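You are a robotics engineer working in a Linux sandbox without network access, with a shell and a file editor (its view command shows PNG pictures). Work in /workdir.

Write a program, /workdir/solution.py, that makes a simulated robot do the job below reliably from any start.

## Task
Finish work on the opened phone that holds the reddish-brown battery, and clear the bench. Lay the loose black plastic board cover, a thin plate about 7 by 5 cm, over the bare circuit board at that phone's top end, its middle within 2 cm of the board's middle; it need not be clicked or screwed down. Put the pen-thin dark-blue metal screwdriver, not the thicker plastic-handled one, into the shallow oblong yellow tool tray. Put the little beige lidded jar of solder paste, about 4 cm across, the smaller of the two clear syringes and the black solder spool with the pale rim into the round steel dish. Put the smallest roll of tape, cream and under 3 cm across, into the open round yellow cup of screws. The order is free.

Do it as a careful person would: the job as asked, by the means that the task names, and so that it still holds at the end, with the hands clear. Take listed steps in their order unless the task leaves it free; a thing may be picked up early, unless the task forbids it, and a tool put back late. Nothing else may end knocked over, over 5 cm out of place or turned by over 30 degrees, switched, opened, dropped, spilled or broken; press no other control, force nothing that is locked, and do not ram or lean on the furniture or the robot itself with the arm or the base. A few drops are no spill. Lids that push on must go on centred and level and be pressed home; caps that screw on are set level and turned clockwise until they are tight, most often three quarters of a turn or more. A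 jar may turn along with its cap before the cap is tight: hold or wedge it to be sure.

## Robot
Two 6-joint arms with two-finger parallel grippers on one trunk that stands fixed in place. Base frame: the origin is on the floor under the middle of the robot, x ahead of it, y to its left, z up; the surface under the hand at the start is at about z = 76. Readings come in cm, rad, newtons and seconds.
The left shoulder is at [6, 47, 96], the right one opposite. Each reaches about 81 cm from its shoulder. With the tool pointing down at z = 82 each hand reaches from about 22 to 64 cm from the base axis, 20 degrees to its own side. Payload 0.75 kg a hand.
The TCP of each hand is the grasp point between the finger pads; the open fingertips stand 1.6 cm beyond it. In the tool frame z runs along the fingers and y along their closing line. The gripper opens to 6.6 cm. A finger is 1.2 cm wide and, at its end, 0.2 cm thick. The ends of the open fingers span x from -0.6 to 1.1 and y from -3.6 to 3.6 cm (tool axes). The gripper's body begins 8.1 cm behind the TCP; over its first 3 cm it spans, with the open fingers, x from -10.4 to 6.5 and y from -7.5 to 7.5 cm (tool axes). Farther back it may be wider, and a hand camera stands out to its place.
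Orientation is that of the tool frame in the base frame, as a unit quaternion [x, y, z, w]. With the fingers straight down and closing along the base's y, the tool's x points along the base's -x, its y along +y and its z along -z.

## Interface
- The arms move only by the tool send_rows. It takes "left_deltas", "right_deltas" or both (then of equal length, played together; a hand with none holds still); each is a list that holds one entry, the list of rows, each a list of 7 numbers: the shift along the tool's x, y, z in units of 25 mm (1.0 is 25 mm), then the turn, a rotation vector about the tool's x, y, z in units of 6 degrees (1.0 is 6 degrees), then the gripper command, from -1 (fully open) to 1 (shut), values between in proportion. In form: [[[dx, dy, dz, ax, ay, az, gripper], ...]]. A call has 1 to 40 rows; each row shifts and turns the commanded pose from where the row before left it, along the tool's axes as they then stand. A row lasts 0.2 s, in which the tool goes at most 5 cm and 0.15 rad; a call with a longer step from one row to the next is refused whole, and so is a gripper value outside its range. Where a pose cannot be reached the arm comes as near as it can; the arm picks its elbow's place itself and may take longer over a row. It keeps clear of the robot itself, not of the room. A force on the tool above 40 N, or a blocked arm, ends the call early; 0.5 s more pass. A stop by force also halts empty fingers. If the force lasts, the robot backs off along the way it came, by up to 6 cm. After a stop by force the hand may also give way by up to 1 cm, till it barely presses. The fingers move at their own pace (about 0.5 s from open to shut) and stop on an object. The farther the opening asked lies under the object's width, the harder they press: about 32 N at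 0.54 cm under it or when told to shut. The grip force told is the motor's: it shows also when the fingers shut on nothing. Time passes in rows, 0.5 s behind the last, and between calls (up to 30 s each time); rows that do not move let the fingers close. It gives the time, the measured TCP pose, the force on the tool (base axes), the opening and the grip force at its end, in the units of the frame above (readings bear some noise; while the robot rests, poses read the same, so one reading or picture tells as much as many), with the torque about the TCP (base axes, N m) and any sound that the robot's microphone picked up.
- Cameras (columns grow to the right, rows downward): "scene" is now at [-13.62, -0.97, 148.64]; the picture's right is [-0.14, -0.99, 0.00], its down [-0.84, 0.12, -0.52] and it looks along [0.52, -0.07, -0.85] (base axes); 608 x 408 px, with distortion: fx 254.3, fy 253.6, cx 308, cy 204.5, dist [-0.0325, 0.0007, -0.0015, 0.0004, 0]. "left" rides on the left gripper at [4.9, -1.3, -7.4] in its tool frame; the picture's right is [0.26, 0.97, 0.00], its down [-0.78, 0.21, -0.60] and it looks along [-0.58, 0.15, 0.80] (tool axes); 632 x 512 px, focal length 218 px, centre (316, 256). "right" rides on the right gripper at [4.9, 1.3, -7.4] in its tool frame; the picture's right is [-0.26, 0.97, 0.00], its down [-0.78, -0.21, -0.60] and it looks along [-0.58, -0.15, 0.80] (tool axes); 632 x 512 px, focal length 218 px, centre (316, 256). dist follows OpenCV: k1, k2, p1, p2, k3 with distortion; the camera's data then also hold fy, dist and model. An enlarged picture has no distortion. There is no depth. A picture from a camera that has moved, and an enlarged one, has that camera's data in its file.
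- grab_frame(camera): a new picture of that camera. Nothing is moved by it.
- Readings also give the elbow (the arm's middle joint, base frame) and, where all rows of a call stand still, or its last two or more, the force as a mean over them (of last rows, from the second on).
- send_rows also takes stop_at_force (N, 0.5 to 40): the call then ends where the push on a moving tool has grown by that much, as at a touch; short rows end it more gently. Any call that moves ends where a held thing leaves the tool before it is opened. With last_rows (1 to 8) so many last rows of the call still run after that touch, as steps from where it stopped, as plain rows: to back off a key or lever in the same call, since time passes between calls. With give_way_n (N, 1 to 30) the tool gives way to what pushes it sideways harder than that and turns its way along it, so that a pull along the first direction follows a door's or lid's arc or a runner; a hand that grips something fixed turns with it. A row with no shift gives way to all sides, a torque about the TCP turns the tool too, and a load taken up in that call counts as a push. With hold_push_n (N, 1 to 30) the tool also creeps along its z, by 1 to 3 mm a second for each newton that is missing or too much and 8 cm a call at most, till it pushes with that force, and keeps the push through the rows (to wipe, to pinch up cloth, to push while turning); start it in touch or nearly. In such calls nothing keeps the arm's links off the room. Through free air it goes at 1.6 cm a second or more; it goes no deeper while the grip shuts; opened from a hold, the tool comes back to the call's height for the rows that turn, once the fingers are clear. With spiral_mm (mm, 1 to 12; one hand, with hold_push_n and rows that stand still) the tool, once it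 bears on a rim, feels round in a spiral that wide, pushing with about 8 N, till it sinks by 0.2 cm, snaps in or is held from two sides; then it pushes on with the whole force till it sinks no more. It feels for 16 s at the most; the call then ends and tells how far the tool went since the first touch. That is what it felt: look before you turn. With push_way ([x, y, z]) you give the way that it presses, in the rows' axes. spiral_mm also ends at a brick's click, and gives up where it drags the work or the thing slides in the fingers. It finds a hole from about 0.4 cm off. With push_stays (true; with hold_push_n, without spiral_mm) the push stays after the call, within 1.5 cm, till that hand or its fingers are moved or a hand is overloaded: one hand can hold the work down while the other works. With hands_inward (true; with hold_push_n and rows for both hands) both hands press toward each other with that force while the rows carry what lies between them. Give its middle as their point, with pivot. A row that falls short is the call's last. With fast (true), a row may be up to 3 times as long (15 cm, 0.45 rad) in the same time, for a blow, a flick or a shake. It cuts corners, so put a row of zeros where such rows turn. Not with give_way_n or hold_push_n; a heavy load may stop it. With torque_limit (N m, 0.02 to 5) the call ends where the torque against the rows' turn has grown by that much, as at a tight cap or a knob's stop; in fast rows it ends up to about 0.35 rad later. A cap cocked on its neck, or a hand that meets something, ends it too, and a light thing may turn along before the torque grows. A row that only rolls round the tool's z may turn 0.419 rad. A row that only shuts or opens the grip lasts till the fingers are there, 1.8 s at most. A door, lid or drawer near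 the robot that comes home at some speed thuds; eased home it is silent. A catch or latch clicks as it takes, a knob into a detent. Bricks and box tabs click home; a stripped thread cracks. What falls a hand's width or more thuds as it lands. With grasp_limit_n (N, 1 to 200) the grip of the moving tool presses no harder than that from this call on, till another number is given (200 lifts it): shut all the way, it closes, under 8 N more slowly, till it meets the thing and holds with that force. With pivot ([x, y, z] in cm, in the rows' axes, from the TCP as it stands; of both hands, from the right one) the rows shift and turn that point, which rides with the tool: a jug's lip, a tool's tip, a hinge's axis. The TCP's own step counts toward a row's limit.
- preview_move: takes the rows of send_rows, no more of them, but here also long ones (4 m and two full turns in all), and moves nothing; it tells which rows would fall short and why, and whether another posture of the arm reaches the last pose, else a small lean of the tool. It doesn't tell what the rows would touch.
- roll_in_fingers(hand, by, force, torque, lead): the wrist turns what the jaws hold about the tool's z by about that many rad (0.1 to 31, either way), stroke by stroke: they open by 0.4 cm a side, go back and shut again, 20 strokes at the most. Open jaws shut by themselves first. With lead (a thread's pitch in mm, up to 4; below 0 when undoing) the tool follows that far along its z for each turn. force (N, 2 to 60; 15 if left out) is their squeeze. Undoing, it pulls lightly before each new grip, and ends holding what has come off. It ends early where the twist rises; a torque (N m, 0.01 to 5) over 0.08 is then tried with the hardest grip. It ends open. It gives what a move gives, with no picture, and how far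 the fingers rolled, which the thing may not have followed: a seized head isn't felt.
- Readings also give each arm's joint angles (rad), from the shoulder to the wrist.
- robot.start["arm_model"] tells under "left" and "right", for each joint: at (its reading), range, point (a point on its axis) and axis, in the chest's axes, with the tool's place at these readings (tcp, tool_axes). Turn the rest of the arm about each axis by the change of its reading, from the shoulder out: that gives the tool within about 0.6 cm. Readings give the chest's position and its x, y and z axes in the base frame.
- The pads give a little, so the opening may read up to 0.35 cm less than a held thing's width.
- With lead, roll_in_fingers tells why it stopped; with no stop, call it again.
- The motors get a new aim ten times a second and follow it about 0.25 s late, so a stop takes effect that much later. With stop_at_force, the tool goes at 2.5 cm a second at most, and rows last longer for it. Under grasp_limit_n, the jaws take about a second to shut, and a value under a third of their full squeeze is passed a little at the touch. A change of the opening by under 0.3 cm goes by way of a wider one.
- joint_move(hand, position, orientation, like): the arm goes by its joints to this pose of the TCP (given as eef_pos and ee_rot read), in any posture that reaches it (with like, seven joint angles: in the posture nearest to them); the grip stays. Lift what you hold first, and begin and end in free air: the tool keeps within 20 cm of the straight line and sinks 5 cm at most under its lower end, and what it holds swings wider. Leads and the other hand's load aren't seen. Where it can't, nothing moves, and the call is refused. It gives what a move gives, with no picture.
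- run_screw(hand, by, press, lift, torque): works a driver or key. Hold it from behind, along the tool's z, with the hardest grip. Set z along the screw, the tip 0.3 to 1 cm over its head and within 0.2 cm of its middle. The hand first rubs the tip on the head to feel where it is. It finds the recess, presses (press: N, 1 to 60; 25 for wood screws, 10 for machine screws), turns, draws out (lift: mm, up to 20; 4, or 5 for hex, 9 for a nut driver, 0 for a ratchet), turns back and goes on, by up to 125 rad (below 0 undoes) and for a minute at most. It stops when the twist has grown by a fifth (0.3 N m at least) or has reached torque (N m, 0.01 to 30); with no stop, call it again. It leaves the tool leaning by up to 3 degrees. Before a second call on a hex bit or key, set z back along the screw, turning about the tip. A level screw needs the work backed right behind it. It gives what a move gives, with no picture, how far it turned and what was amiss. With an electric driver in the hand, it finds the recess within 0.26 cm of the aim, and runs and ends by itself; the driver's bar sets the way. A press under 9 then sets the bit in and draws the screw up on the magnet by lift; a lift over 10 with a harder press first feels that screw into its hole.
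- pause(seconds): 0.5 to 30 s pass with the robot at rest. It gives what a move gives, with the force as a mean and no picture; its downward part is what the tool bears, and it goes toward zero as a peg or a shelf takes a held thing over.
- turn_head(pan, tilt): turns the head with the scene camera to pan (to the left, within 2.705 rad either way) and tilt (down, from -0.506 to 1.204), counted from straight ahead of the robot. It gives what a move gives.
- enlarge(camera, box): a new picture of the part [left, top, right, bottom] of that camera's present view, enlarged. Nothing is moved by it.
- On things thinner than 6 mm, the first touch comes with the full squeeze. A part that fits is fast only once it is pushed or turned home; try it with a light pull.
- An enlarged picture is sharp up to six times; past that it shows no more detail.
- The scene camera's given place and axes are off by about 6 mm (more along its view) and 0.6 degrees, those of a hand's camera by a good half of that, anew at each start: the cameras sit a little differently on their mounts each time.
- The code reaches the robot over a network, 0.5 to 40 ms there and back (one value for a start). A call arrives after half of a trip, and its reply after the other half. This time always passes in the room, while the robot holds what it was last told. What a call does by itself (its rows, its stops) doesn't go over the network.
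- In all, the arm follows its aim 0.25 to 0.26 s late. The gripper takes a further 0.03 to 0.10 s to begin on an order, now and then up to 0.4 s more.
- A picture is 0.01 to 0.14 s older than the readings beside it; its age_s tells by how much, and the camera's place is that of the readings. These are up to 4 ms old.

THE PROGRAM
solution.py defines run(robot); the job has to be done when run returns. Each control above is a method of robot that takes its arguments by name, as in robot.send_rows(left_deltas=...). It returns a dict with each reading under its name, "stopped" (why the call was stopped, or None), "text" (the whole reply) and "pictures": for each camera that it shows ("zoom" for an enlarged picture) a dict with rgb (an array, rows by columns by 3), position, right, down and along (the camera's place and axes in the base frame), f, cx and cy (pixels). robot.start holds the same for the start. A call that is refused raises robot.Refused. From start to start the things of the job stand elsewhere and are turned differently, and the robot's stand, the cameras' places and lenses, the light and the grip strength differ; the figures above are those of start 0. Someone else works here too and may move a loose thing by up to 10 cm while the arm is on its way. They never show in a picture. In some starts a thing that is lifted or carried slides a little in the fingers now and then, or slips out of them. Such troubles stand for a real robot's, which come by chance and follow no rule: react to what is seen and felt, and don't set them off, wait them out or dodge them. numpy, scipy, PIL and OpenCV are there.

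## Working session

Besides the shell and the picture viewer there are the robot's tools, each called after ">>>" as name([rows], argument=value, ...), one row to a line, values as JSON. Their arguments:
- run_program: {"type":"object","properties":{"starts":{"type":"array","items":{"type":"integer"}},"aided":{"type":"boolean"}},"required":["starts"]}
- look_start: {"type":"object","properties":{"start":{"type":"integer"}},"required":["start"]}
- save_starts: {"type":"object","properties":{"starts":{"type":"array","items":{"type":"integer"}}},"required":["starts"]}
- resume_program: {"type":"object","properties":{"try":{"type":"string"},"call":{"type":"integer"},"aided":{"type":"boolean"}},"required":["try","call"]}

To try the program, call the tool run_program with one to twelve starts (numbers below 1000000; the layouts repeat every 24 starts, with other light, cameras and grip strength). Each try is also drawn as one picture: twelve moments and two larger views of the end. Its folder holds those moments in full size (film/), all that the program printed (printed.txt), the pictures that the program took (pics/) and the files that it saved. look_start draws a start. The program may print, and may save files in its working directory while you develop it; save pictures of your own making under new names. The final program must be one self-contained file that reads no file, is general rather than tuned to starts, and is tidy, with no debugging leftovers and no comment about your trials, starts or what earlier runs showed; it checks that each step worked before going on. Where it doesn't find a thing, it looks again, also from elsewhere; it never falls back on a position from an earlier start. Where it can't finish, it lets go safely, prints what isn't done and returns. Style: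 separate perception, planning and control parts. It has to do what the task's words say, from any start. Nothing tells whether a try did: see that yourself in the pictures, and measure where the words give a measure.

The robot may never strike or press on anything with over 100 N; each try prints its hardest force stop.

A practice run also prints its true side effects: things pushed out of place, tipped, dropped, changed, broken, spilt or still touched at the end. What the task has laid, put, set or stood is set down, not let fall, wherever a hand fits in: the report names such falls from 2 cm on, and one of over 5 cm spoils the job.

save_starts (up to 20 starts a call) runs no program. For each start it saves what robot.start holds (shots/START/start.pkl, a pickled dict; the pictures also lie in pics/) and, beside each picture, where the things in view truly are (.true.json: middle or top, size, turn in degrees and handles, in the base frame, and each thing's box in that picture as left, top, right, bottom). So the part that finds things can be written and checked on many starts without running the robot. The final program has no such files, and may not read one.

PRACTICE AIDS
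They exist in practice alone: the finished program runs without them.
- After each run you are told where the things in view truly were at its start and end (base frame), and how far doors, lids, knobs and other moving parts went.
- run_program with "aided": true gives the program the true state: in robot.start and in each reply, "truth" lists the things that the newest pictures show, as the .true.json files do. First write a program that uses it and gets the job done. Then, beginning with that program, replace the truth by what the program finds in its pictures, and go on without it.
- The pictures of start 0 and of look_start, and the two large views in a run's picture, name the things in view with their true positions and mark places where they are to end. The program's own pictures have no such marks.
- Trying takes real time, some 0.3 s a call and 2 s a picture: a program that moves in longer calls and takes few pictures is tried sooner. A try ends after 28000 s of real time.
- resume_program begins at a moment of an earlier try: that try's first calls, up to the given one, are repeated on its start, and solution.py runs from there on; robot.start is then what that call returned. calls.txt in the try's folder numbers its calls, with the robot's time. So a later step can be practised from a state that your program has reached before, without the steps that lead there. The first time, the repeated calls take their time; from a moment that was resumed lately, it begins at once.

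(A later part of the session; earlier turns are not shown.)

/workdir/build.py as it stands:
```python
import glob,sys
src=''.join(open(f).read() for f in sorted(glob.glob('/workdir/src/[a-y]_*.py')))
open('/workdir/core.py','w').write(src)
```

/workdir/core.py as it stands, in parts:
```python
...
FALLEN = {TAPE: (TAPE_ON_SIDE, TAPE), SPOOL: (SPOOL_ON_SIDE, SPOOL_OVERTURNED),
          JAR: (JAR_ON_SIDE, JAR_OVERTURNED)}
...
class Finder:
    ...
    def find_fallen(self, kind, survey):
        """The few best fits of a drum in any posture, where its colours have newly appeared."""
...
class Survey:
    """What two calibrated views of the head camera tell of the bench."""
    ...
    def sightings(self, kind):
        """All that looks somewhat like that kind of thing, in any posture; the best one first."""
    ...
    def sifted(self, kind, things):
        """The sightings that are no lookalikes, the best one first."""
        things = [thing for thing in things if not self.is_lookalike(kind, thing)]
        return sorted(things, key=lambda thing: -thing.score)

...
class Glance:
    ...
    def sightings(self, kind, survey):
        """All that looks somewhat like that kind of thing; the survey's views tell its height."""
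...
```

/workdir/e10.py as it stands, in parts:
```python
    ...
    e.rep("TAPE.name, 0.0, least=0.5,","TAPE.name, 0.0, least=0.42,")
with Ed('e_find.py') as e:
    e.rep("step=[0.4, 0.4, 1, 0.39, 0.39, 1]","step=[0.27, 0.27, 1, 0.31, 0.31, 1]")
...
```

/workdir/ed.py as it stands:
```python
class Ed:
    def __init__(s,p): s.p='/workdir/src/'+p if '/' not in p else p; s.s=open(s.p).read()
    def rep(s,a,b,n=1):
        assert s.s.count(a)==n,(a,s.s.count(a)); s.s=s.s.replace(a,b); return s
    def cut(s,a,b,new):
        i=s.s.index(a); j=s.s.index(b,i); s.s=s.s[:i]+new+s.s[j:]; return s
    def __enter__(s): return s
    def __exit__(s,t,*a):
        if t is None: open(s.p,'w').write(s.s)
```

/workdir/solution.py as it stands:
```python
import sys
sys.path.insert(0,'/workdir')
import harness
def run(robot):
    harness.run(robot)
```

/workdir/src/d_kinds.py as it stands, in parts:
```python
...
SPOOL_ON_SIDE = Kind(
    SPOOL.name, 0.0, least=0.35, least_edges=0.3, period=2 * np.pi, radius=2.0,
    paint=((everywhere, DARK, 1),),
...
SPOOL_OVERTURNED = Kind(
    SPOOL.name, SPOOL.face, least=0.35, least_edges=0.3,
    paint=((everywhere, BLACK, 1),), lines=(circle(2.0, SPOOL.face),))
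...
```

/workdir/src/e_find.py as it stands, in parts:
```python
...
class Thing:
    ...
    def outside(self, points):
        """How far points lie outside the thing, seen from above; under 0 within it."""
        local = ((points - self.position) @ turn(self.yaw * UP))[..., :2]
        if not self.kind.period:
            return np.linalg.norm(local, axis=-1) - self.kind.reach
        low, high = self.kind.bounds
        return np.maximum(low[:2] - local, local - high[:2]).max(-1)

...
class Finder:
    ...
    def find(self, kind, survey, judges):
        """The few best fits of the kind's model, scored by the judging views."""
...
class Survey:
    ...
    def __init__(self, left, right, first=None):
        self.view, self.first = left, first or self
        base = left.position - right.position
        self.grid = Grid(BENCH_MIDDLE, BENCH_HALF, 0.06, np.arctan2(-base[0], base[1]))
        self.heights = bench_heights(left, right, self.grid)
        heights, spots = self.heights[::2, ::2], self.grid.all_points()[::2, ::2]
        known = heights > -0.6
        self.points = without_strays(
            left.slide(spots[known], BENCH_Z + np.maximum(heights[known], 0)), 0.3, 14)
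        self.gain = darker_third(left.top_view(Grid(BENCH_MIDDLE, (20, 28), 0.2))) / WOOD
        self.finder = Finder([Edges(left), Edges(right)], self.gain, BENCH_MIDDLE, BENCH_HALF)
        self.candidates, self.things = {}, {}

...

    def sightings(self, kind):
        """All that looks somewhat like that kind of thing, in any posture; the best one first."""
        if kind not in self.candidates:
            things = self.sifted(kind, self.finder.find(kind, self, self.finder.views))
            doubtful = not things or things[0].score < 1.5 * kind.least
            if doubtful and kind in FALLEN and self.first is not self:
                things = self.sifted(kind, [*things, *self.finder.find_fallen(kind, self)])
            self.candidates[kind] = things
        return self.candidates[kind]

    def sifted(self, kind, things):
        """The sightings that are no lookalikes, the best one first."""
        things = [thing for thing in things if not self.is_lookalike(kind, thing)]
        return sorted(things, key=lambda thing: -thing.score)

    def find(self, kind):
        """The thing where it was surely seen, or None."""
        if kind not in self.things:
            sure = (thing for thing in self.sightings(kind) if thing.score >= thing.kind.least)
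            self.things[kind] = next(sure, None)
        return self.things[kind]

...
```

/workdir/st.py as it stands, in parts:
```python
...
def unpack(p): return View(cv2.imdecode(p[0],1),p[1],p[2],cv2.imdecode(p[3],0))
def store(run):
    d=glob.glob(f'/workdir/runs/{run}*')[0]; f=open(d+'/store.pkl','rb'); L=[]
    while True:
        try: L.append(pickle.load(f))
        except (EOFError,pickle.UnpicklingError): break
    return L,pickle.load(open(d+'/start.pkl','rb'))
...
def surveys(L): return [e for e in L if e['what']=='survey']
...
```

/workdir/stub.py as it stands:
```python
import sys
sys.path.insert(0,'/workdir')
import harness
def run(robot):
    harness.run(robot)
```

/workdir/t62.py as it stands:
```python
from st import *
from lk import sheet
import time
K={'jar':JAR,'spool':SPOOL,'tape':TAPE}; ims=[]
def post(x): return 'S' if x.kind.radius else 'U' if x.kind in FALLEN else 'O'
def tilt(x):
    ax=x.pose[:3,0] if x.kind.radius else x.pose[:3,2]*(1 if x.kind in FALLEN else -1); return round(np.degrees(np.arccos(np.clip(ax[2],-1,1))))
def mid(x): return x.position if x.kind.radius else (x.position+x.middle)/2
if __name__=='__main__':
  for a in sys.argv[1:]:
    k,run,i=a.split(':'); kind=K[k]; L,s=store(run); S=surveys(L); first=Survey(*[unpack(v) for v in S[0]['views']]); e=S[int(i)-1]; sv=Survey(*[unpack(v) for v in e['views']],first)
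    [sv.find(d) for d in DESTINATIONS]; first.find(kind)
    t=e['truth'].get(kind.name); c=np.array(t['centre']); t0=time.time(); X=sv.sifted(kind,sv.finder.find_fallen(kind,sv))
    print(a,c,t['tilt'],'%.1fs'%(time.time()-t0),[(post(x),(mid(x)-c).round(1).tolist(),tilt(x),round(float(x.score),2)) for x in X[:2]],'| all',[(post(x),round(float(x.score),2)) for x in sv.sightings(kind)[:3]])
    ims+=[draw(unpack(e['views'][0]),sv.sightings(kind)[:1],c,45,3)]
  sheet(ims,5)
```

View /workdir/v/a.png

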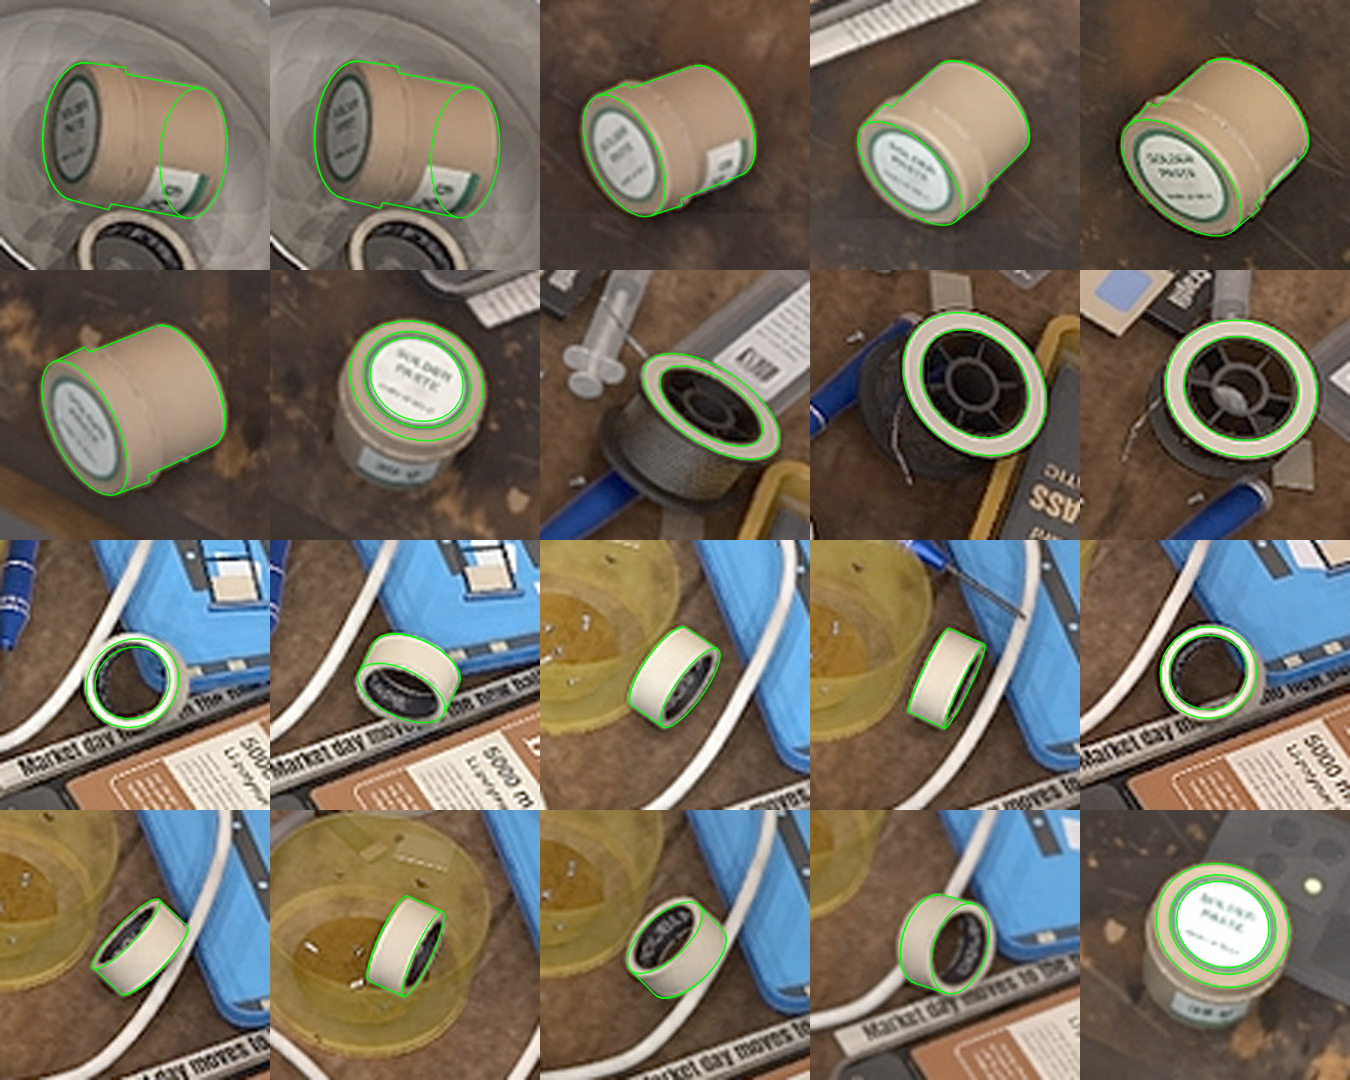

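```bash
cd /workdir && sed -i 's/SPOOL.name, 0.0, least=0.35/SPOOL.name, 0.0, least=0.4/; s/SPOOL.name, SPOOL.face, least=0.35/SPOOL.name, SPOOL.face, least=0.4/' src/d_kinds.py && python3 build.py && cat > t64.py <<'E'
from t62 import *
for run in sys.argv[1:]:
    L,s=store(run); S=surveys(L); first=Survey(*[unpack(v) for v in S[0]['views']])
    for i in (4,len(S)):
        e=S[i-1]; sv=Survey(*[unpack(v) for v in e['views']],first); out=[]
        for k,kind in K.items():
            T=[x['truth'].get(kind.name) for x in S[:i]][::-1]; t=next((x for x in T if x),None); c=np.array(t['centre'])
            X=sv.sifted(kind,sv.finder.find_fallen(kind,sv)); far=[x for x in X if np.linalg.norm(mid(x)-c)>2]; near=[x for x in X if x not in far]; b=sv.sightings(kind)[:1]
            out.append('%s far %s near %s best %s'%(k,[(post(x),round(float(x.score),2),mid(x)[:2].round().tolist()) for x in far[:1] if x.score>0.2],[(post(x),round(float(x.score),2)) for x in near[:1]],[(post(x),round(float(x.score),2),round(float(np.linalg.norm(mid(x)-c)),1)) for x in b]))
        print(run,i,' | '.join(out),flush=True)
E
(timeout 560 python3 t64.py 027_start102 027_start108 027_start114 034_start127 034_start150 > /tmp/a1 2>&1 & timeout 560 python3 t64.py 027_start105 027_start111 025_start51 034_start147 034_start167 > /tmp/a2 2>&1; wait); cat /tmp/a1 /tmp/a2 | tr -d "'"
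```

```text
027_start102 4 jar far [] near [] best [(U, 0.63, 0.1)] | spool far [] near [] best [(U, 0.83, 0.8)] | tape far [] near [(U, 0.75)] best [(U, 0.83, 0.2)]
027_start102 7 jar far [] near [(U, 0.5)] best [(U, 0.63, 0.3)] | spool far [] near [(U, 0.62)] best [(U, 0.85, 0.9)] | tape far [(S, 0.42, [30.0, -5.0])] near [(U, 0.76)] best [(U, 0.83, 0.2)]
027_start108 4 jar far [] near [] best [(U, 0.61, 0.1)] | spool far [(O, 0.2, [40.0, 6.0])] near [] best [(U, 0.78, 0.8)] | tape far [] near [(U, 0.72)] best [(U, 0.84, 0.1)]
027_start108 7 jar far [] near [(U, 0.67)] best [(U, 0.64, 0.3)] | spool far [(O, 0.21, [41.0, 6.0])] near [(O, 0.59)] best [(U, 0.87, 0.9)] | tape far [(S, 0.48, [27.0, -5.0])] near [(U, 0.75)] best [(U, 0.84, 0.1)]
027_start114 4 jar far [] near [] best [(U, 0.57, 0.1)] | spool far [] near [] best [(U, 0.78, 0.8)] | tape far [] near [(U, 0.77)] best [(U, 0.76, 0.2)]
027_start114 7 jar far [(O, 0.25, [26.0, -8.0])] near [] best [(U, 0.63, 0.3)] | spool far [(S, 0.35, [26.0, -8.0])] near [(O, 0.54)] best [(U, 0.88, 1.0)] | tape far [(S, 0.41, [31.0, -7.0])] near [(U, 0.76)] best [(U, 0.77, 0.2)]
034_start127 4 jar far [] near [] best [(U, 0.49, 0.1)] | spool far [(O, 0.21, [40.0, 1.0])] near [] best [(U, 0.8, 0.6)] | tape far [] near [(U, 0.62)] best [(U, 0.76, 0.1)]
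034_start127 7 jar far [] near [(U, 0.55)] best [(U, 0.57, 0.7)] | spool far [] near [(O, 0.85)] best [(U, 0.84, 0.9)] | tape far [(U, 0.34, [28.0, -11.0])] near [] best [(U, 0.76, 0.1)]
034_start150 4 jar far [] near [] best [(U, 0.64, 0.1)] | spool far [(O, 0.23, [40.0, 6.0])] near [] best [(U, 0.87, 0.6)] | tape far [] near [(U, 0.7)] best [(U, 0.7, 0.4)]
034_start150 7 jar far [(U, 0.44, [29.0, -5.0])] near [] best [(U, 0.63, 0.2)] | spool far [(O, 0.24, [40.0, 6.0])] near [(O, 0.49)] best [(U, 0.88, 1.0)] | tape far [(S, 0.39, [28.0, -4.0])] near [(U, 0.7)] best [(U, 0.71, 0.2)]
027_start105 4 jar far [] near [] best [(U, 0.59, 0.1)] | spool far [] near [] best [(U, 0.81, 0.7)] | tape far [] near [(U, 0.62)] best [(U, 0.82, 0.2)]
027_start105 7 jar far [] near [(S, 0.43)] best [(U, 0.63, 0.2)] | spool far [(S, 0.27, [24.0, -5.0])] near [(O, 0.36)] best [(U, 0.82, 0.9)] | tape far [(S, 0.27, [27.0, -7.0])] near [(U, 0.67)] best [(U, 0.82, 0.2)]
027_start111 4 jar far [] near [] best [(U, 0.64, 0.1)] | spool far [] near [] best [(U, 0.83, 0.6)] | tape far [] near [(U, 0.65)] best [(U, 0.83, 0.3)]
027_start111 8 jar far [] near [(U, 0.72)] best [(U, 0.66, 0.2)] | spool far [] near [(O, 0.56)] best [(U, 0.89, 0.9)] | tape far [(S, 0.46, [27.0, -4.0])] near [(U, 0.6)] best [(U, 0.83, 0.3)]
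025_start51 4 jar far [] near [] best [(U, 0.6, 0.1)] | spool far [] near [] best [(U, 0.84, 0.6)] | tape far [] near [(U, 0.78)] best [(U, 0.8, 0.3)]
025_start51 9 jar far [] near [(U, 0.58)] best [(U, 0.61, 0.2)] | spool far [] near [(O, 0.52)] best [(U, 0.88, 0.8)] | tape far [(S, 0.49, [26.0, -14.0])] near [] best [(U, 0.8, 0.3)]
034_start147 4 jar far [] near [] best [(U, 0.55, 0.1)] | spool far [(O, 0.24, [40.0, -4.0])] near [] best [(U, 0.82, 0.7)] | tape far [] near [(U, 0.76)] best [(U, 0.8, 0.1)]
034_start147 7 jar far [] near [(S, 0.42)] best [(U, 0.64, 0.2)] | spool far [(U, 0.25, [25.0, -15.0])] near [(U, 0.6)] best [(U, 0.85, 0.9)] | tape far [(S, 0.43, [30.0, -15.0])] near [(U, 0.76)] best [(U, 0.79, 0.1)]
034_start167 4 jar far [] near [] best [(U, 0.58, 0.2)] | spool far [] near [] best [(U, 0.8, 0.6)] | tape far [] near [(U, 0.76)] best [(U, 0.77, 0.1)]
034_start167 8 jar far [(O, 0.23, [40.0, 19.0])] near [(U, 0.47)] best [(U, 0.61, 0.2)] | spool far [(O, 0.35, [28.0, -12.0])] near [] best [(U, 0.81, 0.9)] | tape far [(S, 0.2, [37.0, 4.0])] near [(U, 0.76)] best [(U, 0.77, 0.1)]
```

```bash
cd /workdir && python3 - <<'E'
from ed import Ed
with Ed('e_find.py') as e:
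    e.cut('''    def sightings(self, kind):
        """All that looks somewhat like that kind of thing, in any posture''','''    def sifted(self''','''    def as_usual(self, kind):
        """All that looks somewhat like that kind of thing in its usual posture."""
        if kind not in self.usual:
            self.usual[kind] = self.sifted(kind, self.finder.find(kind, self, self.finder.views))
        return self.usual[kind]

    def as_fallen(self, kind):
        """All that looks somewhat like that drum in any posture, and not more like another."""
        rivals = [rival for other in FALLEN if other is not kind for rival in self.as_usual(other)]
        return [thing for thing in self.finder.find_fallen(kind, self)
                if all(rival.score < thing.score or rival.outside(thing.position) > 0.5
                       for rival in rivals)]

    def sightings(self, kind):
        """All that looks somewhat like that kind of thing; the best one first."""
        if kind not in self.candidates:
            things = self.as_usual(kind)
            doubtful = not things or things[0].score < 1.5 * kind.least
            if doubtful and kind in FALLEN and self.first is not self:
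                things = self.sifted(kind, things + self.as_fallen(kind))
            self.candidates[kind] = things
        return self.candidates[kind]

''')
    e.rep('self.candidates, self.things = {}, {}','self.usual, self.candidates, self.things = {}, {}, {}')
s=open('t64.py').read().replace("sv.finder.find_fallen(kind,sv)","sv.as_fallen(kind)").replace("for i in (4,len(S))","for i in (len(S),)"); open('t64.py','w').write(s)
E
python3 build.py; (timeout 560 python3 t64.py 027_start102 027_start108 027_start114 034_start127 034_start150 034_start152 > /tmp/a1 2>&1 & timeout 560 python3 t64.py 027_start105 027_start111 025_start51 034_start147 034_start167 025_start54 > /tmp/a2 2>&1; wait); cat /tmp/a1 /tmp/a2 | tr -d "'"; grep -c "found small tape roll NONE" runs/02[57]*/log.txt runs/034*/log.txt | grep -v ':0'
```

```text
027_start102 7 jar far [] near [(U, 0.5)] best [(U, 0.63, 0.3)] | spool far [] near [(U, 0.62)] best [(U, 0.85, 0.9)] | tape far [(S, 0.24, [27.0, -7.0])] near [(U, 0.76)] best [(U, 0.83, 0.2)]
027_start108 7 jar far [] near [(U, 0.67)] best [(U, 0.64, 0.3)] | spool far [(O, 0.21, [41.0, 6.0])] near [(O, 0.59)] best [(U, 0.87, 0.9)] | tape far [] near [(U, 0.75)] best [(U, 0.84, 0.1)]
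027_start114 7 jar far [(O, 0.25, [26.0, -8.0])] near [] best [(U, 0.63, 0.3)] | spool far [(O, 0.2, [41.0, 6.0])] near [(O, 0.54)] best [(U, 0.88, 1.0)] | tape far [] near [(U, 0.76)] best [(U, 0.77, 0.2)]
034_start127 7 jar far [] near [(U, 0.55)] best [(U, 0.57, 0.7)] | spool far [] near [(O, 0.85)] best [(U, 0.84, 0.9)] | tape far [] near [] best [(U, 0.76, 0.1)]
034_start150 7 jar far [(U, 0.44, [29.0, -5.0])] near [] best [(U, 0.63, 0.2)] | spool far [(O, 0.24, [40.0, 6.0])] near [(O, 0.49)] best [(U, 0.88, 1.0)] | tape far [(S, 0.21, [27.0, -7.0])] near [(U, 0.7)] best [(U, 0.71, 0.2)]
034_start152 7 jar far [] near [(U, 0.7)] best [(U, 0.64, 0.3)] | spool far [(S, 0.2, [27.0, 6.0])] near [(O, 0.88)] best [(U, 0.88, 0.8)] | tape far [] near [(U, 0.74)] best [(U, 0.81, 0.1)]
027_start105 7 jar far [] near [(S, 0.43)] best [(U, 0.63, 0.2)] | spool far [(S, 0.27, [24.0, -5.0])] near [(O, 0.36)] best [(U, 0.82, 0.9)] | tape far [(S, 0.27, [27.0, -7.0])] near [(U, 0.67)] best [(U, 0.82, 0.2)]
027_start111 8 jar far [] near [(U, 0.72)] best [(U, 0.66, 0.2)] | spool far [] near [(O, 0.56)] best [(U, 0.89, 0.9)] | tape far [(S, 0.25, [26.0, -7.0])] near [(U, 0.6)] best [(U, 0.83, 0.3)]
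025_start51 9 jar far [] near [(U, 0.58)] best [(U, 0.61, 0.2)] | spool far [] near [(O, 0.52)] best [(U, 0.88, 0.8)] | tape far [(S, 0.35, [32.0, 1.0])] near [] best [(U, 0.8, 0.3)]
034_start147 7 jar far [] near [(S, 0.42)] best [(U, 0.64, 0.2)] | spool far [(O, 0.23, [40.0, -4.0])] near [(U, 0.6)] best [(U, 0.85, 0.9)] | tape far [] near [(U, 0.76)] best [(U, 0.79, 0.1)]
034_start167 8 jar far [] near [(U, 0.47)] best [(U, 0.61, 0.2)] | spool far [(O, 0.35, [28.0, -12.0])] near [] best [(U, 0.81, 0.9)] | tape far [(S, 0.2, [37.0, 4.0])] near [(U, 0.76)] best [(U, 0.77, 0.1)]
025_start54 7 jar far [] near [(S, 0.4)] best [(U, 0.63, 0.3)] | spool far [(O, 0.42, [28.0, -4.0])] near [] best [(U, 0.81, 1.0)] | tape far [(S, 0.26, [28.0, -7.0])] near [(U, 0.8)] best [(U, 0.8, 0.1)]
```

```bash
cd /workdir && rm -f tumble.txt slip.txt only.txt && python3 build.py && cmp stub.py solution.py; awk 'length>100' core.py
```

```text
(no output)
```

>>> run_program(starts=[153,154,155,156,157,158], aided=true)

```text
start 153: the program ran to its end; ended at 441 s after 249 calls; force stops 0; side effects: none; picture: runs/037_start153/film.png
truly, at the start (base frame, cm): board cover middle [30.0, 4.0, 76.1], turned -90.0 degrees; opened phone middle [38.8, 10.8, 76.4], turned -125.0 degrees; solder paste jar middle [26.5, 12.0, 77.4], turned -90.0 degrees; steel dish middle [27.6, -5.2, 77.8], turned 84.0 degrees; precision screwdriver middle [40.2, 0.4, 76.5], turned 68.0 degrees; tool tray middle [41.8, -8.6, 76.7], turned -90.0 degrees; small syringe middle [50.8, 0.3, 77.5], turned -88.0 degrees; solder spool middle [54.6, 0.9, 77.5], turned -90.0 degrees; small tape roll middle [36.4, 0.3, 76.5], turned -89.0 degrees; screw cup middle [41.2, 23.7, 77.7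], turned -90.0 degrees; earbud middle [37.0, 29.8, 104.9], turned -92.0 degrees; neckband pod middle [33.1, 31.0, 102.9], turned 138.0 degrees; earbud wire middle [36.9, 30.0, 110.2]; phone plug middle [45.5, 31.3, 91.8], turned 116.0 degrees; charging cable middle [40.8, 34.0, 104.4]; lid middle [39.2, -15.7, 80.5], turned 75.0 degrees
truly, at the end (base frame, cm): board cover middle [42.4, 7.3, 77.0], turned -125.0 degrees; opened phone middle [38.8, 10.8, 76.4], turned -125.0 degrees; solder paste jar middle [32.0, -6.4, 77.8], turned 174.0 degrees; steel dish middle [29.8, -7.0, 77.8], turned 82.0 degrees; precision screwdriver middle [41.5, -8.8, 77.2], turned 127.0 degrees; tool tray middle [41.8, -8.6, 76.7], turned -90.0 degrees; small syringe middle [30.1, -9.3, 76.8], turned -98.0 degrees; solder spool middle [27.7, -6.5, 77.9], turned 14.0 degrees; small tape roll middle [41.8, 23.7, 76.9], turned -7.0 degrees; screw cup middle [41.2, 23.6, 77.7], turned -90.0 degrees; iron cord middle [26.2, -21.4, 75.6]; soldering iron middle [31.2, -38.4, 78.6], turned -110.0 degrees; charging cable middle [40.8, 34.0, 104.4]; phone plug middle [31.2, 29.6, 76.3], turned 2.0 degrees; display glass middle [32.7, -21.9, 76.1], turned -80.0 degrees; syringe plunger middle [28.7, -9.1, 76.9], slid to 0.0 (shut 0.0, open 2.5)
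truly, parts that move: syringe plunger slides from 0 (shut) to 25 (open) mm: -0 at the start, -0 to -0 on the way, 0 at the end; right bench drawer slides from 0 (shut) to 277 (open) mm: 0 at the start, 0 to 0 on the way, 0 at the end; phone power key slides from 0 (shut) to 1 (open) mm: -0 at the start, -0 to -0 on the way, -0 at the end
All six things are in their places.
[1, 1, 1, 1, 1, 1]

start 154: the program ran to its end; ended at 493 s after 272 calls; force stops 0; side effects: none; picture: runs/037_start154/film.png
truly, at the start (base frame, cm): board cover middle [30.0, 4.0, 76.1], turned -90.0 degrees; opened phone middle [38.8, 10.8, 76.4], turned -125.0 degrees; solder paste jar middle [26.5, 12.0, 77.4], turned -90.0 degrees; steel dish middle [27.9, -8.0, 77.8], turned 83.0 degrees; precision screwdriver middle [40.2, 0.4, 76.5], turned 68.0 degrees; tool tray middle [41.8, -8.6, 76.7], turned -90.0 degrees; small syringe middle [50.8, 0.3, 77.5], turned -88.0 degrees; solder spool middle [54.6, 0.9, 77.5], turned -90.0 degrees; small tape roll middle [36.4, 0.3, 76.5], turned -89.0 degrees; screw cup middle [41.2, 23.7, 77.7], turned -90.0 degrees; earbud middle [37.0, 29.8, 104.9], turned -92.0 degrees; neckband pod middle [33.1, 31.0, 102.9], turned 138.0 degrees; earbud wire middle [36.9, 30.0, 110.2]; charging cable middle [40.8, 34.0, 104.4]; charging cable middle [47.1, 32.2, 107.0]; phone plug middle [45.5, 31.3, 91.8], turned 116.0 degrees
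truly, at the end (base frame, cm): board cover middle [43.0, 7.4, 76.8], turned -124.0 degrees; opened phone middle [38.8, 10.9, 76.5], turned -125.0 degrees; solder paste jar middle [30.1, -7.8, 77.8], turned -150.0 degrees; steel dish middle [27.7, -8.1, 77.8], turned 83.0 degrees; precision screwdriver middle [41.5, -8.8, 77.1], turned 53.0 degrees; tool tray middle [41.8, -8.6, 76.7], turned -90.0 degrees; small syringe middle [28.0, -10.4, 76.9], turned -95.0 degrees; solder spool middle [25.7, -7.5, 77.9], turned 18.0 degrees; small tape roll middle [41.6, 23.9, 77.1], turned -30.0 degrees; screw cup middle [41.2, 23.7, 77.7], turned -90.0 degrees; iron cord middle [26.2, -21.4, 75.6]; charging cable middle [40.8, 34.0, 104.4]; soldering iron middle [31.2, -38.4, 78.6], turned -110.0 degrees; phone plug middle [31.2, 29.6, 76.3], turned 2.0 degrees; syringe plunger middle [26.6, -10.3, 77.0], slid to -0.0 (shut 0.0, open 2.5); display glass middle [32.7, -21.9, 76.1], turned -80.0 degrees
truly, parts that move: heat dial turns from -110 (shut) to 110 (open) degrees: -110 at the start, -110 to -110 on the way, -110 at the end; syringe plunger slides from 0 (shut) to 25 (open) mm: -0 at the start, -0 to -0 on the way, -0 at the end; right bench drawer slides from 0 (shut) to 277 (open) mm: 0 at the start, 0 to 0 on the way, 0 at the end; phone power key slides from 0 (shut) to 1 (open) mm: -0 at the start, -0 to -0 on the way, -0 at the end
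All six things are in their places.
[2, 1, 1, 1, 1, 1]

start 155: the program ran to its end; ended at 434 s after 245 calls; force stops 0; side effects: none; picture: runs/037_start155/film.png
truly, at the start (base frame, cm): board cover middle [30.0, 4.0, 76.1], turned -90.0 degrees; opened phone middle [38.8, 10.8, 76.4], turned -125.0 degrees; solder paste jar middle [26.5, 12.0, 77.4], turned -90.0 degrees; steel dish middle [28.8, -7.4, 77.8], turned 179.0 degrees; precision screwdriver middle [40.2, 0.4, 76.5], turned 68.0 degrees; tool tray middle [41.8, -8.6, 76.7], turned -90.0 degrees; solder spool middle [54.6, 0.9, 77.5], turned -90.0 degrees; small tape roll middle [36.4, 0.3, 76.5], turned -89.0 degrees; screw cup middle [41.2, 23.7, 77.7], turned -90.0 degrees; earbud middle [37.0, 29.8, 104.9], turned -92.0 degrees; neckband pod middle [33.1, 31.0, 102.9], turned 138.0 degrees; phone plug middle [45.5, 31.3, 91.8], turned 116.0 degrees; lid middle [39.2, -15.7, 80.5], turned 75.0 degrees; charging cable middle [40.8, 34.0, 104.4]; charging cable middle [47.1, 32.2, 107.0]; charging cable middle [47.9, 33.1, 104.8]
truly, at the end (base frame, cm): board cover middle [42.8, 7.1, 76.8], turned -124.0 degrees; opened phone middle [38.9, 10.9, 76.4], turned -124.0 degrees; solder paste jar middle [31.1, -7.1, 77.8], turned -151.0 degrees; steel dish middle [28.8, -7.1, 77.8], turned 178.0 degrees; precision screwdriver middle [41.7, -8.7, 77.2], turned 126.0 degrees; tool tray middle [41.8, -8.6, 76.7], turned -90.0 degrees; small syringe middle [29.1, -9.3, 76.9], turned -94.0 degrees; solder spool middle [26.7, -6.9, 77.9], turned 27.0 degrees; small tape roll middle [41.5, 24.0, 77.1], turned -29.0 degrees; screw cup middle [41.2, 23.7, 77.7],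 turned -90.0 degrees; neckband pod middle [33.1, 31.0, 102.9], turned 138.0 degrees; earbud middle [37.0, 29.8, 104.9], turned -92.0 degrees; neckband earphones middle [34.2, 30.7, 118.6]; earbud wire middle [36.9, 30.0, 110.2]; iron cord middle [26.2, -21.4, 75.6]; soldering iron middle [31.2, -38.4, 78.6], turned -110.0 degrees
truly, parts that move: syringe plunger slides from 0 (shut) to 25 (open) mm: -0 at the start, -0 to -0 on the way, 0 at the end; right bench drawer slides from 0 (shut) to 277 (open) mm: 0 at the start, 0 to 0 on the way, 0 at the end; phone power key slides from 0 (shut) to 1 (open) mm: -0 at the start, -0 to -0 on the way, -0 at the end
All six things are in their places.
[1, 1, 1, 1, 1, 1]

start 156: the program ran to its end; ended at 432 s after 244 calls; force stops 0; side effects: none; picture: runs/037_start156/film.png
truly, at the start (base frame, cm): board cover middle [30.0, 4.0, 76.1], turned -90.0 degrees; opened phone middle [38.8, 10.8, 76.4], turned -125.0 degrees; solder paste jar middle [26.5, 12.0, 77.4], turned -90.0 degrees; steel dish middle [27.9, -6.7, 77.8], turned 0.0 degrees; precision screwdriver middle [40.2, 0.4, 76.5], turned 68.0 degrees; tool tray middle [41.8, -8.6, 76.7], turned -90.0 degrees; small syringe middle [50.8, 0.3, 77.5], turned -88.0 degrees; solder spool middle [54.6, 0.9, 77.5], turned -90.0 degrees; small tape roll middle [36.4, 0.3, 76.5], turned -89.0 degrees; screw cup middle [41.2, 23.7, 77.7], turned -90.0 degrees; earbud wire middle [36.9, 30.0, 110.2]; earbud middle [37.0, 29.8, 104.9], turned -92.0 degrees; neckband pod middle [33.1, 31.0, 102.9], turned 138.0 degrees; neckband pod middle [36.8, 30.0, 117.2], turned -180.0 degrees; neckband earphones middle [34.2, 30.7, 118.6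]; charging cable middle [40.8, 34.0, 104.4]
truly, at the end (base frame, cm): board cover middle [42.9, 7.0, 76.9], turned -126.0 degrees; opened phone middle [38.8, 10.8, 76.4], turned -125.0 degrees; solder paste jar middle [26.0, -5.3, 77.8], turned -10.0 degrees; steel dish middle [28.4, -5.7, 77.8], turned 9.0 degrees; precision screwdriver middle [41.6, -9.0, 77.1], turned 127.0 degrees; tool tray middle [41.8, -8.6, 76.7], turned -90.0 degrees; small syringe middle [29.1, -8.0, 76.9], turned -87.0 degrees; solder spool middle [30.2, -5.0, 77.9], turned -112.0 degrees; small tape roll middle [41.1, 23.8, 77.0], turned -28.0 degrees; screw cup middle [41.2, 23.7, 77.7], turned -90.0 degrees; neckband pod middle [33.1, 31.0, 102.9], turned 138.0 degrees; earbud middle [37.0, 29.8, 104.9], turned -92.0 degrees; earbud wire middle [36.9, 30.0, 110.2]; neckband earphones middle [34.2, 30.7, 118.6]; iron cord middle [26.2, -21.4, 75.6]; charging cable middle [40.8, 34.0, 104.4]
truly, parts that move: heat dial turns from -110 (shut) to 110 (open) degrees: -110 at the start, -110 to -110 on the way, -110 at the end; syringe plunger slides from 0 (shut) to 25 (open) mm: -0 at the start, -0 to -0 on the way, 0 at the end; right bench drawer slides from 0 (shut) to 277 (open) mm: 0 at the start, 0 to 0 on the way, 0 at the end; phone power key slides from 0 (shut) to 1 (open) mm: -0 at the start, -0 to -0 on the way, -0 at the end
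All six things are in their places.
[1, 1, 1, 1, 1, 1]

start 157: the program ran to its end; ended at 426 s after 240 calls; force stops 0; side effects: none; picture: runs/037_start157/film.png
truly, at the start (base frame, cm): board cover middle [30.0, 4.0, 76.1], turned -90.0 degrees; opened phone middle [38.8, 10.8, 76.4], turned -125.0 degrees; solder paste jar middle [26.5, 12.0, 77.4], turned -90.0 degrees; steel dish middle [27.3, -8.4, 77.8], turned 173.0 degrees; precision screwdriver middle [40.2, 0.4, 76.5], turned 68.0 degrees; tool tray middle [41.8, -8.6, 76.7], turned -90.0 degrees; small syringe middle [50.8, 0.3, 77.5], turned -88.0 degrees; solder spool middle [54.6, 0.9, 77.5], turned -90.0 degrees; small tape roll middle [36.4, 0.3, 76.5], turned -89.0 degrees; screw cup middle [41.2, 23.7, 77.7], turned -90.0 degrees; earbud middle [37.0, 29.8, 104.9], turned -92.0 degrees; earbud wire middle [36.9, 30.0, 110.2]; neckband pod middle [33.1, 31.0, 102.9], turned 138.0 degrees; lid middle [39.2, -15.7, 80.5], turned 75.0 degrees; neckband earphones middle [34.2, 30.7, 118.6]; flux tub middle [39.2, -15.7, 79.4], turned 75.0 degrees
truly, at the end (base frame, cm): board cover middle [42.4, 7.4, 77.0], turned -125.0 degrees; opened phone middle [38.8, 10.8, 76.4], turned -125.0 degrees; solder paste jar middle [29.8, -8.2, 77.8], turned -150.0 degrees; steel dish middle [27.4, -8.4, 77.8], turned 173.0 degrees; precision screwdriver middle [41.7, -8.8, 77.2], turned 127.0 degrees; tool tray middle [41.8, -8.6, 76.7], turned -90.0 degrees; small syringe middle [27.8, -10.7, 76.8], turned -95.0 degrees; solder spool middle [25.7, -7.5, 77.9], turned 7.0 degrees; small tape roll middle [41.6, 24.1, 77.1], turned -28.0 degrees; screw cup middle [41.2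, 23.7, 77.7], turned -90.0 degrees; neckband pod middle [33.1, 31.0, 102.9], turned 138.0 degrees; iron cord middle [26.2, -21.4, 75.6]; charging cable middle [40.8, 34.0, 104.4]; soldering iron middle [31.2, -38.4, 78.6], turned -110.0 degrees; syringe plunger middle [26.4, -10.6, 76.9], slid to 0.0 (shut 0.0, open 2.5); phone plug middle [31.2, 29.6, 76.3], turned 2.0 degrees
truly, parts that move: syringe plunger slides from 0 (shut) to 25 (open) mm: -0 at the start, -0 to -0 on the way, 0 at the end; right bench drawer slides from 0 (shut) to 277 (open) mm: 0 at the start, 0 to 0 on the way, 0 at the end; phone power key slides from 0 (shut) to 1 (open) mm: -0 at the start, -0 to -0 on the way, -0 at the end
All six things are in their places.
[1, 1, 1, 1, 1, 1]

start 158: the program ran to its end; ended at 446 s after 245 calls; force stops 0; side effects: none; picture: runs/037_start158/film.png
truly, at the start (base frame, cm): board cover middle [30.0, 4.0, 76.1], turned -90.0 degrees; opened phone middle [38.8, 10.8, 76.4], turned -125.0 degrees; solder paste jar middle [26.5, 12.0, 77.4], turned -90.0 degrees; steel dish middle [27.6, -7.1, 77.8], turned -97.0 degrees; precision screwdriver middle [40.2, 0.4, 76.5], turned 68.0 degrees; tool tray middle [41.8, -8.6, 76.7], turned -90.0 degrees; small syringe middle [50.8, 0.3, 77.5], turned -88.0 degrees; solder spool middle [54.6, 0.9, 77.5], turned -90.0 degrees; small tape roll middle [36.4, 0.3, 76.5], turned -89.0 degrees; screw cup middle [41.2, 23.7, 77.7], turned -90.0 degrees; earbud middle [37.0, 29.8, 104.9], turned -92.0 degrees; neckband pod middle [33.1, 31.0, 102.9], turned 138.0 degrees; lid middle [39.2, -15.7, 80.5], turned 75.0 degrees; charging cable middle [40.8, 34.0, 104.4]; flux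 tub middle [39.2, -15.7, 79.4], turned 75.0 degrees; neckband pod middle [36.8, 30.0, 117.2], turned -180.0 degrees
truly, at the end (base frame, cm): board cover middle [42.6, 7.2, 76.8], turned -125.0 degrees; opened phone middle [38.8, 10.8, 76.4], turned -125.0 degrees; solder paste jar middle [30.4, -6.8, 77.8], turned -151.0 degrees; steel dish middle [27.9, -6.9, 77.8], turned -99.0 degrees; precision screwdriver middle [41.7, -8.5, 77.2], turned 127.0 degrees; tool tray middle [41.8, -8.6, 76.7], turned -90.0 degrees; small syringe middle [28.2, -9.3, 76.8], turned -97.0 degrees; solder spool middle [26.0, -6.1, 77.9], turned 14.0 degrees; small tape roll middle [41.7, 24.1, 77.1], turned -12.0 degrees; screw cup middle [41.2, 23.7, 77.7], turned -90.0 degrees; neckband pod middle [33.1, 31.0, 102.9], turned 138.0 degrees; earbud middle [37.0, 29.8, 104.9], turned -92.0 degrees; earbud wire middle [36.9, 30.0, 110.2]; neckband earphones middle [34.2, 30.7, 118.6]; iron cord middle [26.2, -21.4, 75.6]; charging cable middle [40.8, 34.0, 104.4]
truly, parts that move: heat dial turns from -110 (shut) to 110 (open) degrees: -110 at the start, -110 to -110 on the way, -110 at the end; syringe plunger slides from 0 (shut) to 25 (open) mm: -0 at the start, -0 to -0 on the way, 0 at the end; right bench drawer slides from 0 (shut) to 277 (open) mm: 0 at the start, 0 to 0 on the way, 0 at the end; phone power key slides from 0 (shut) to 1 (open) mm: -0 at the start, -0 to -0 on the way, -0 at the end
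All six things are in their places.
[1, 1, 1, 1, 1, 1]
```

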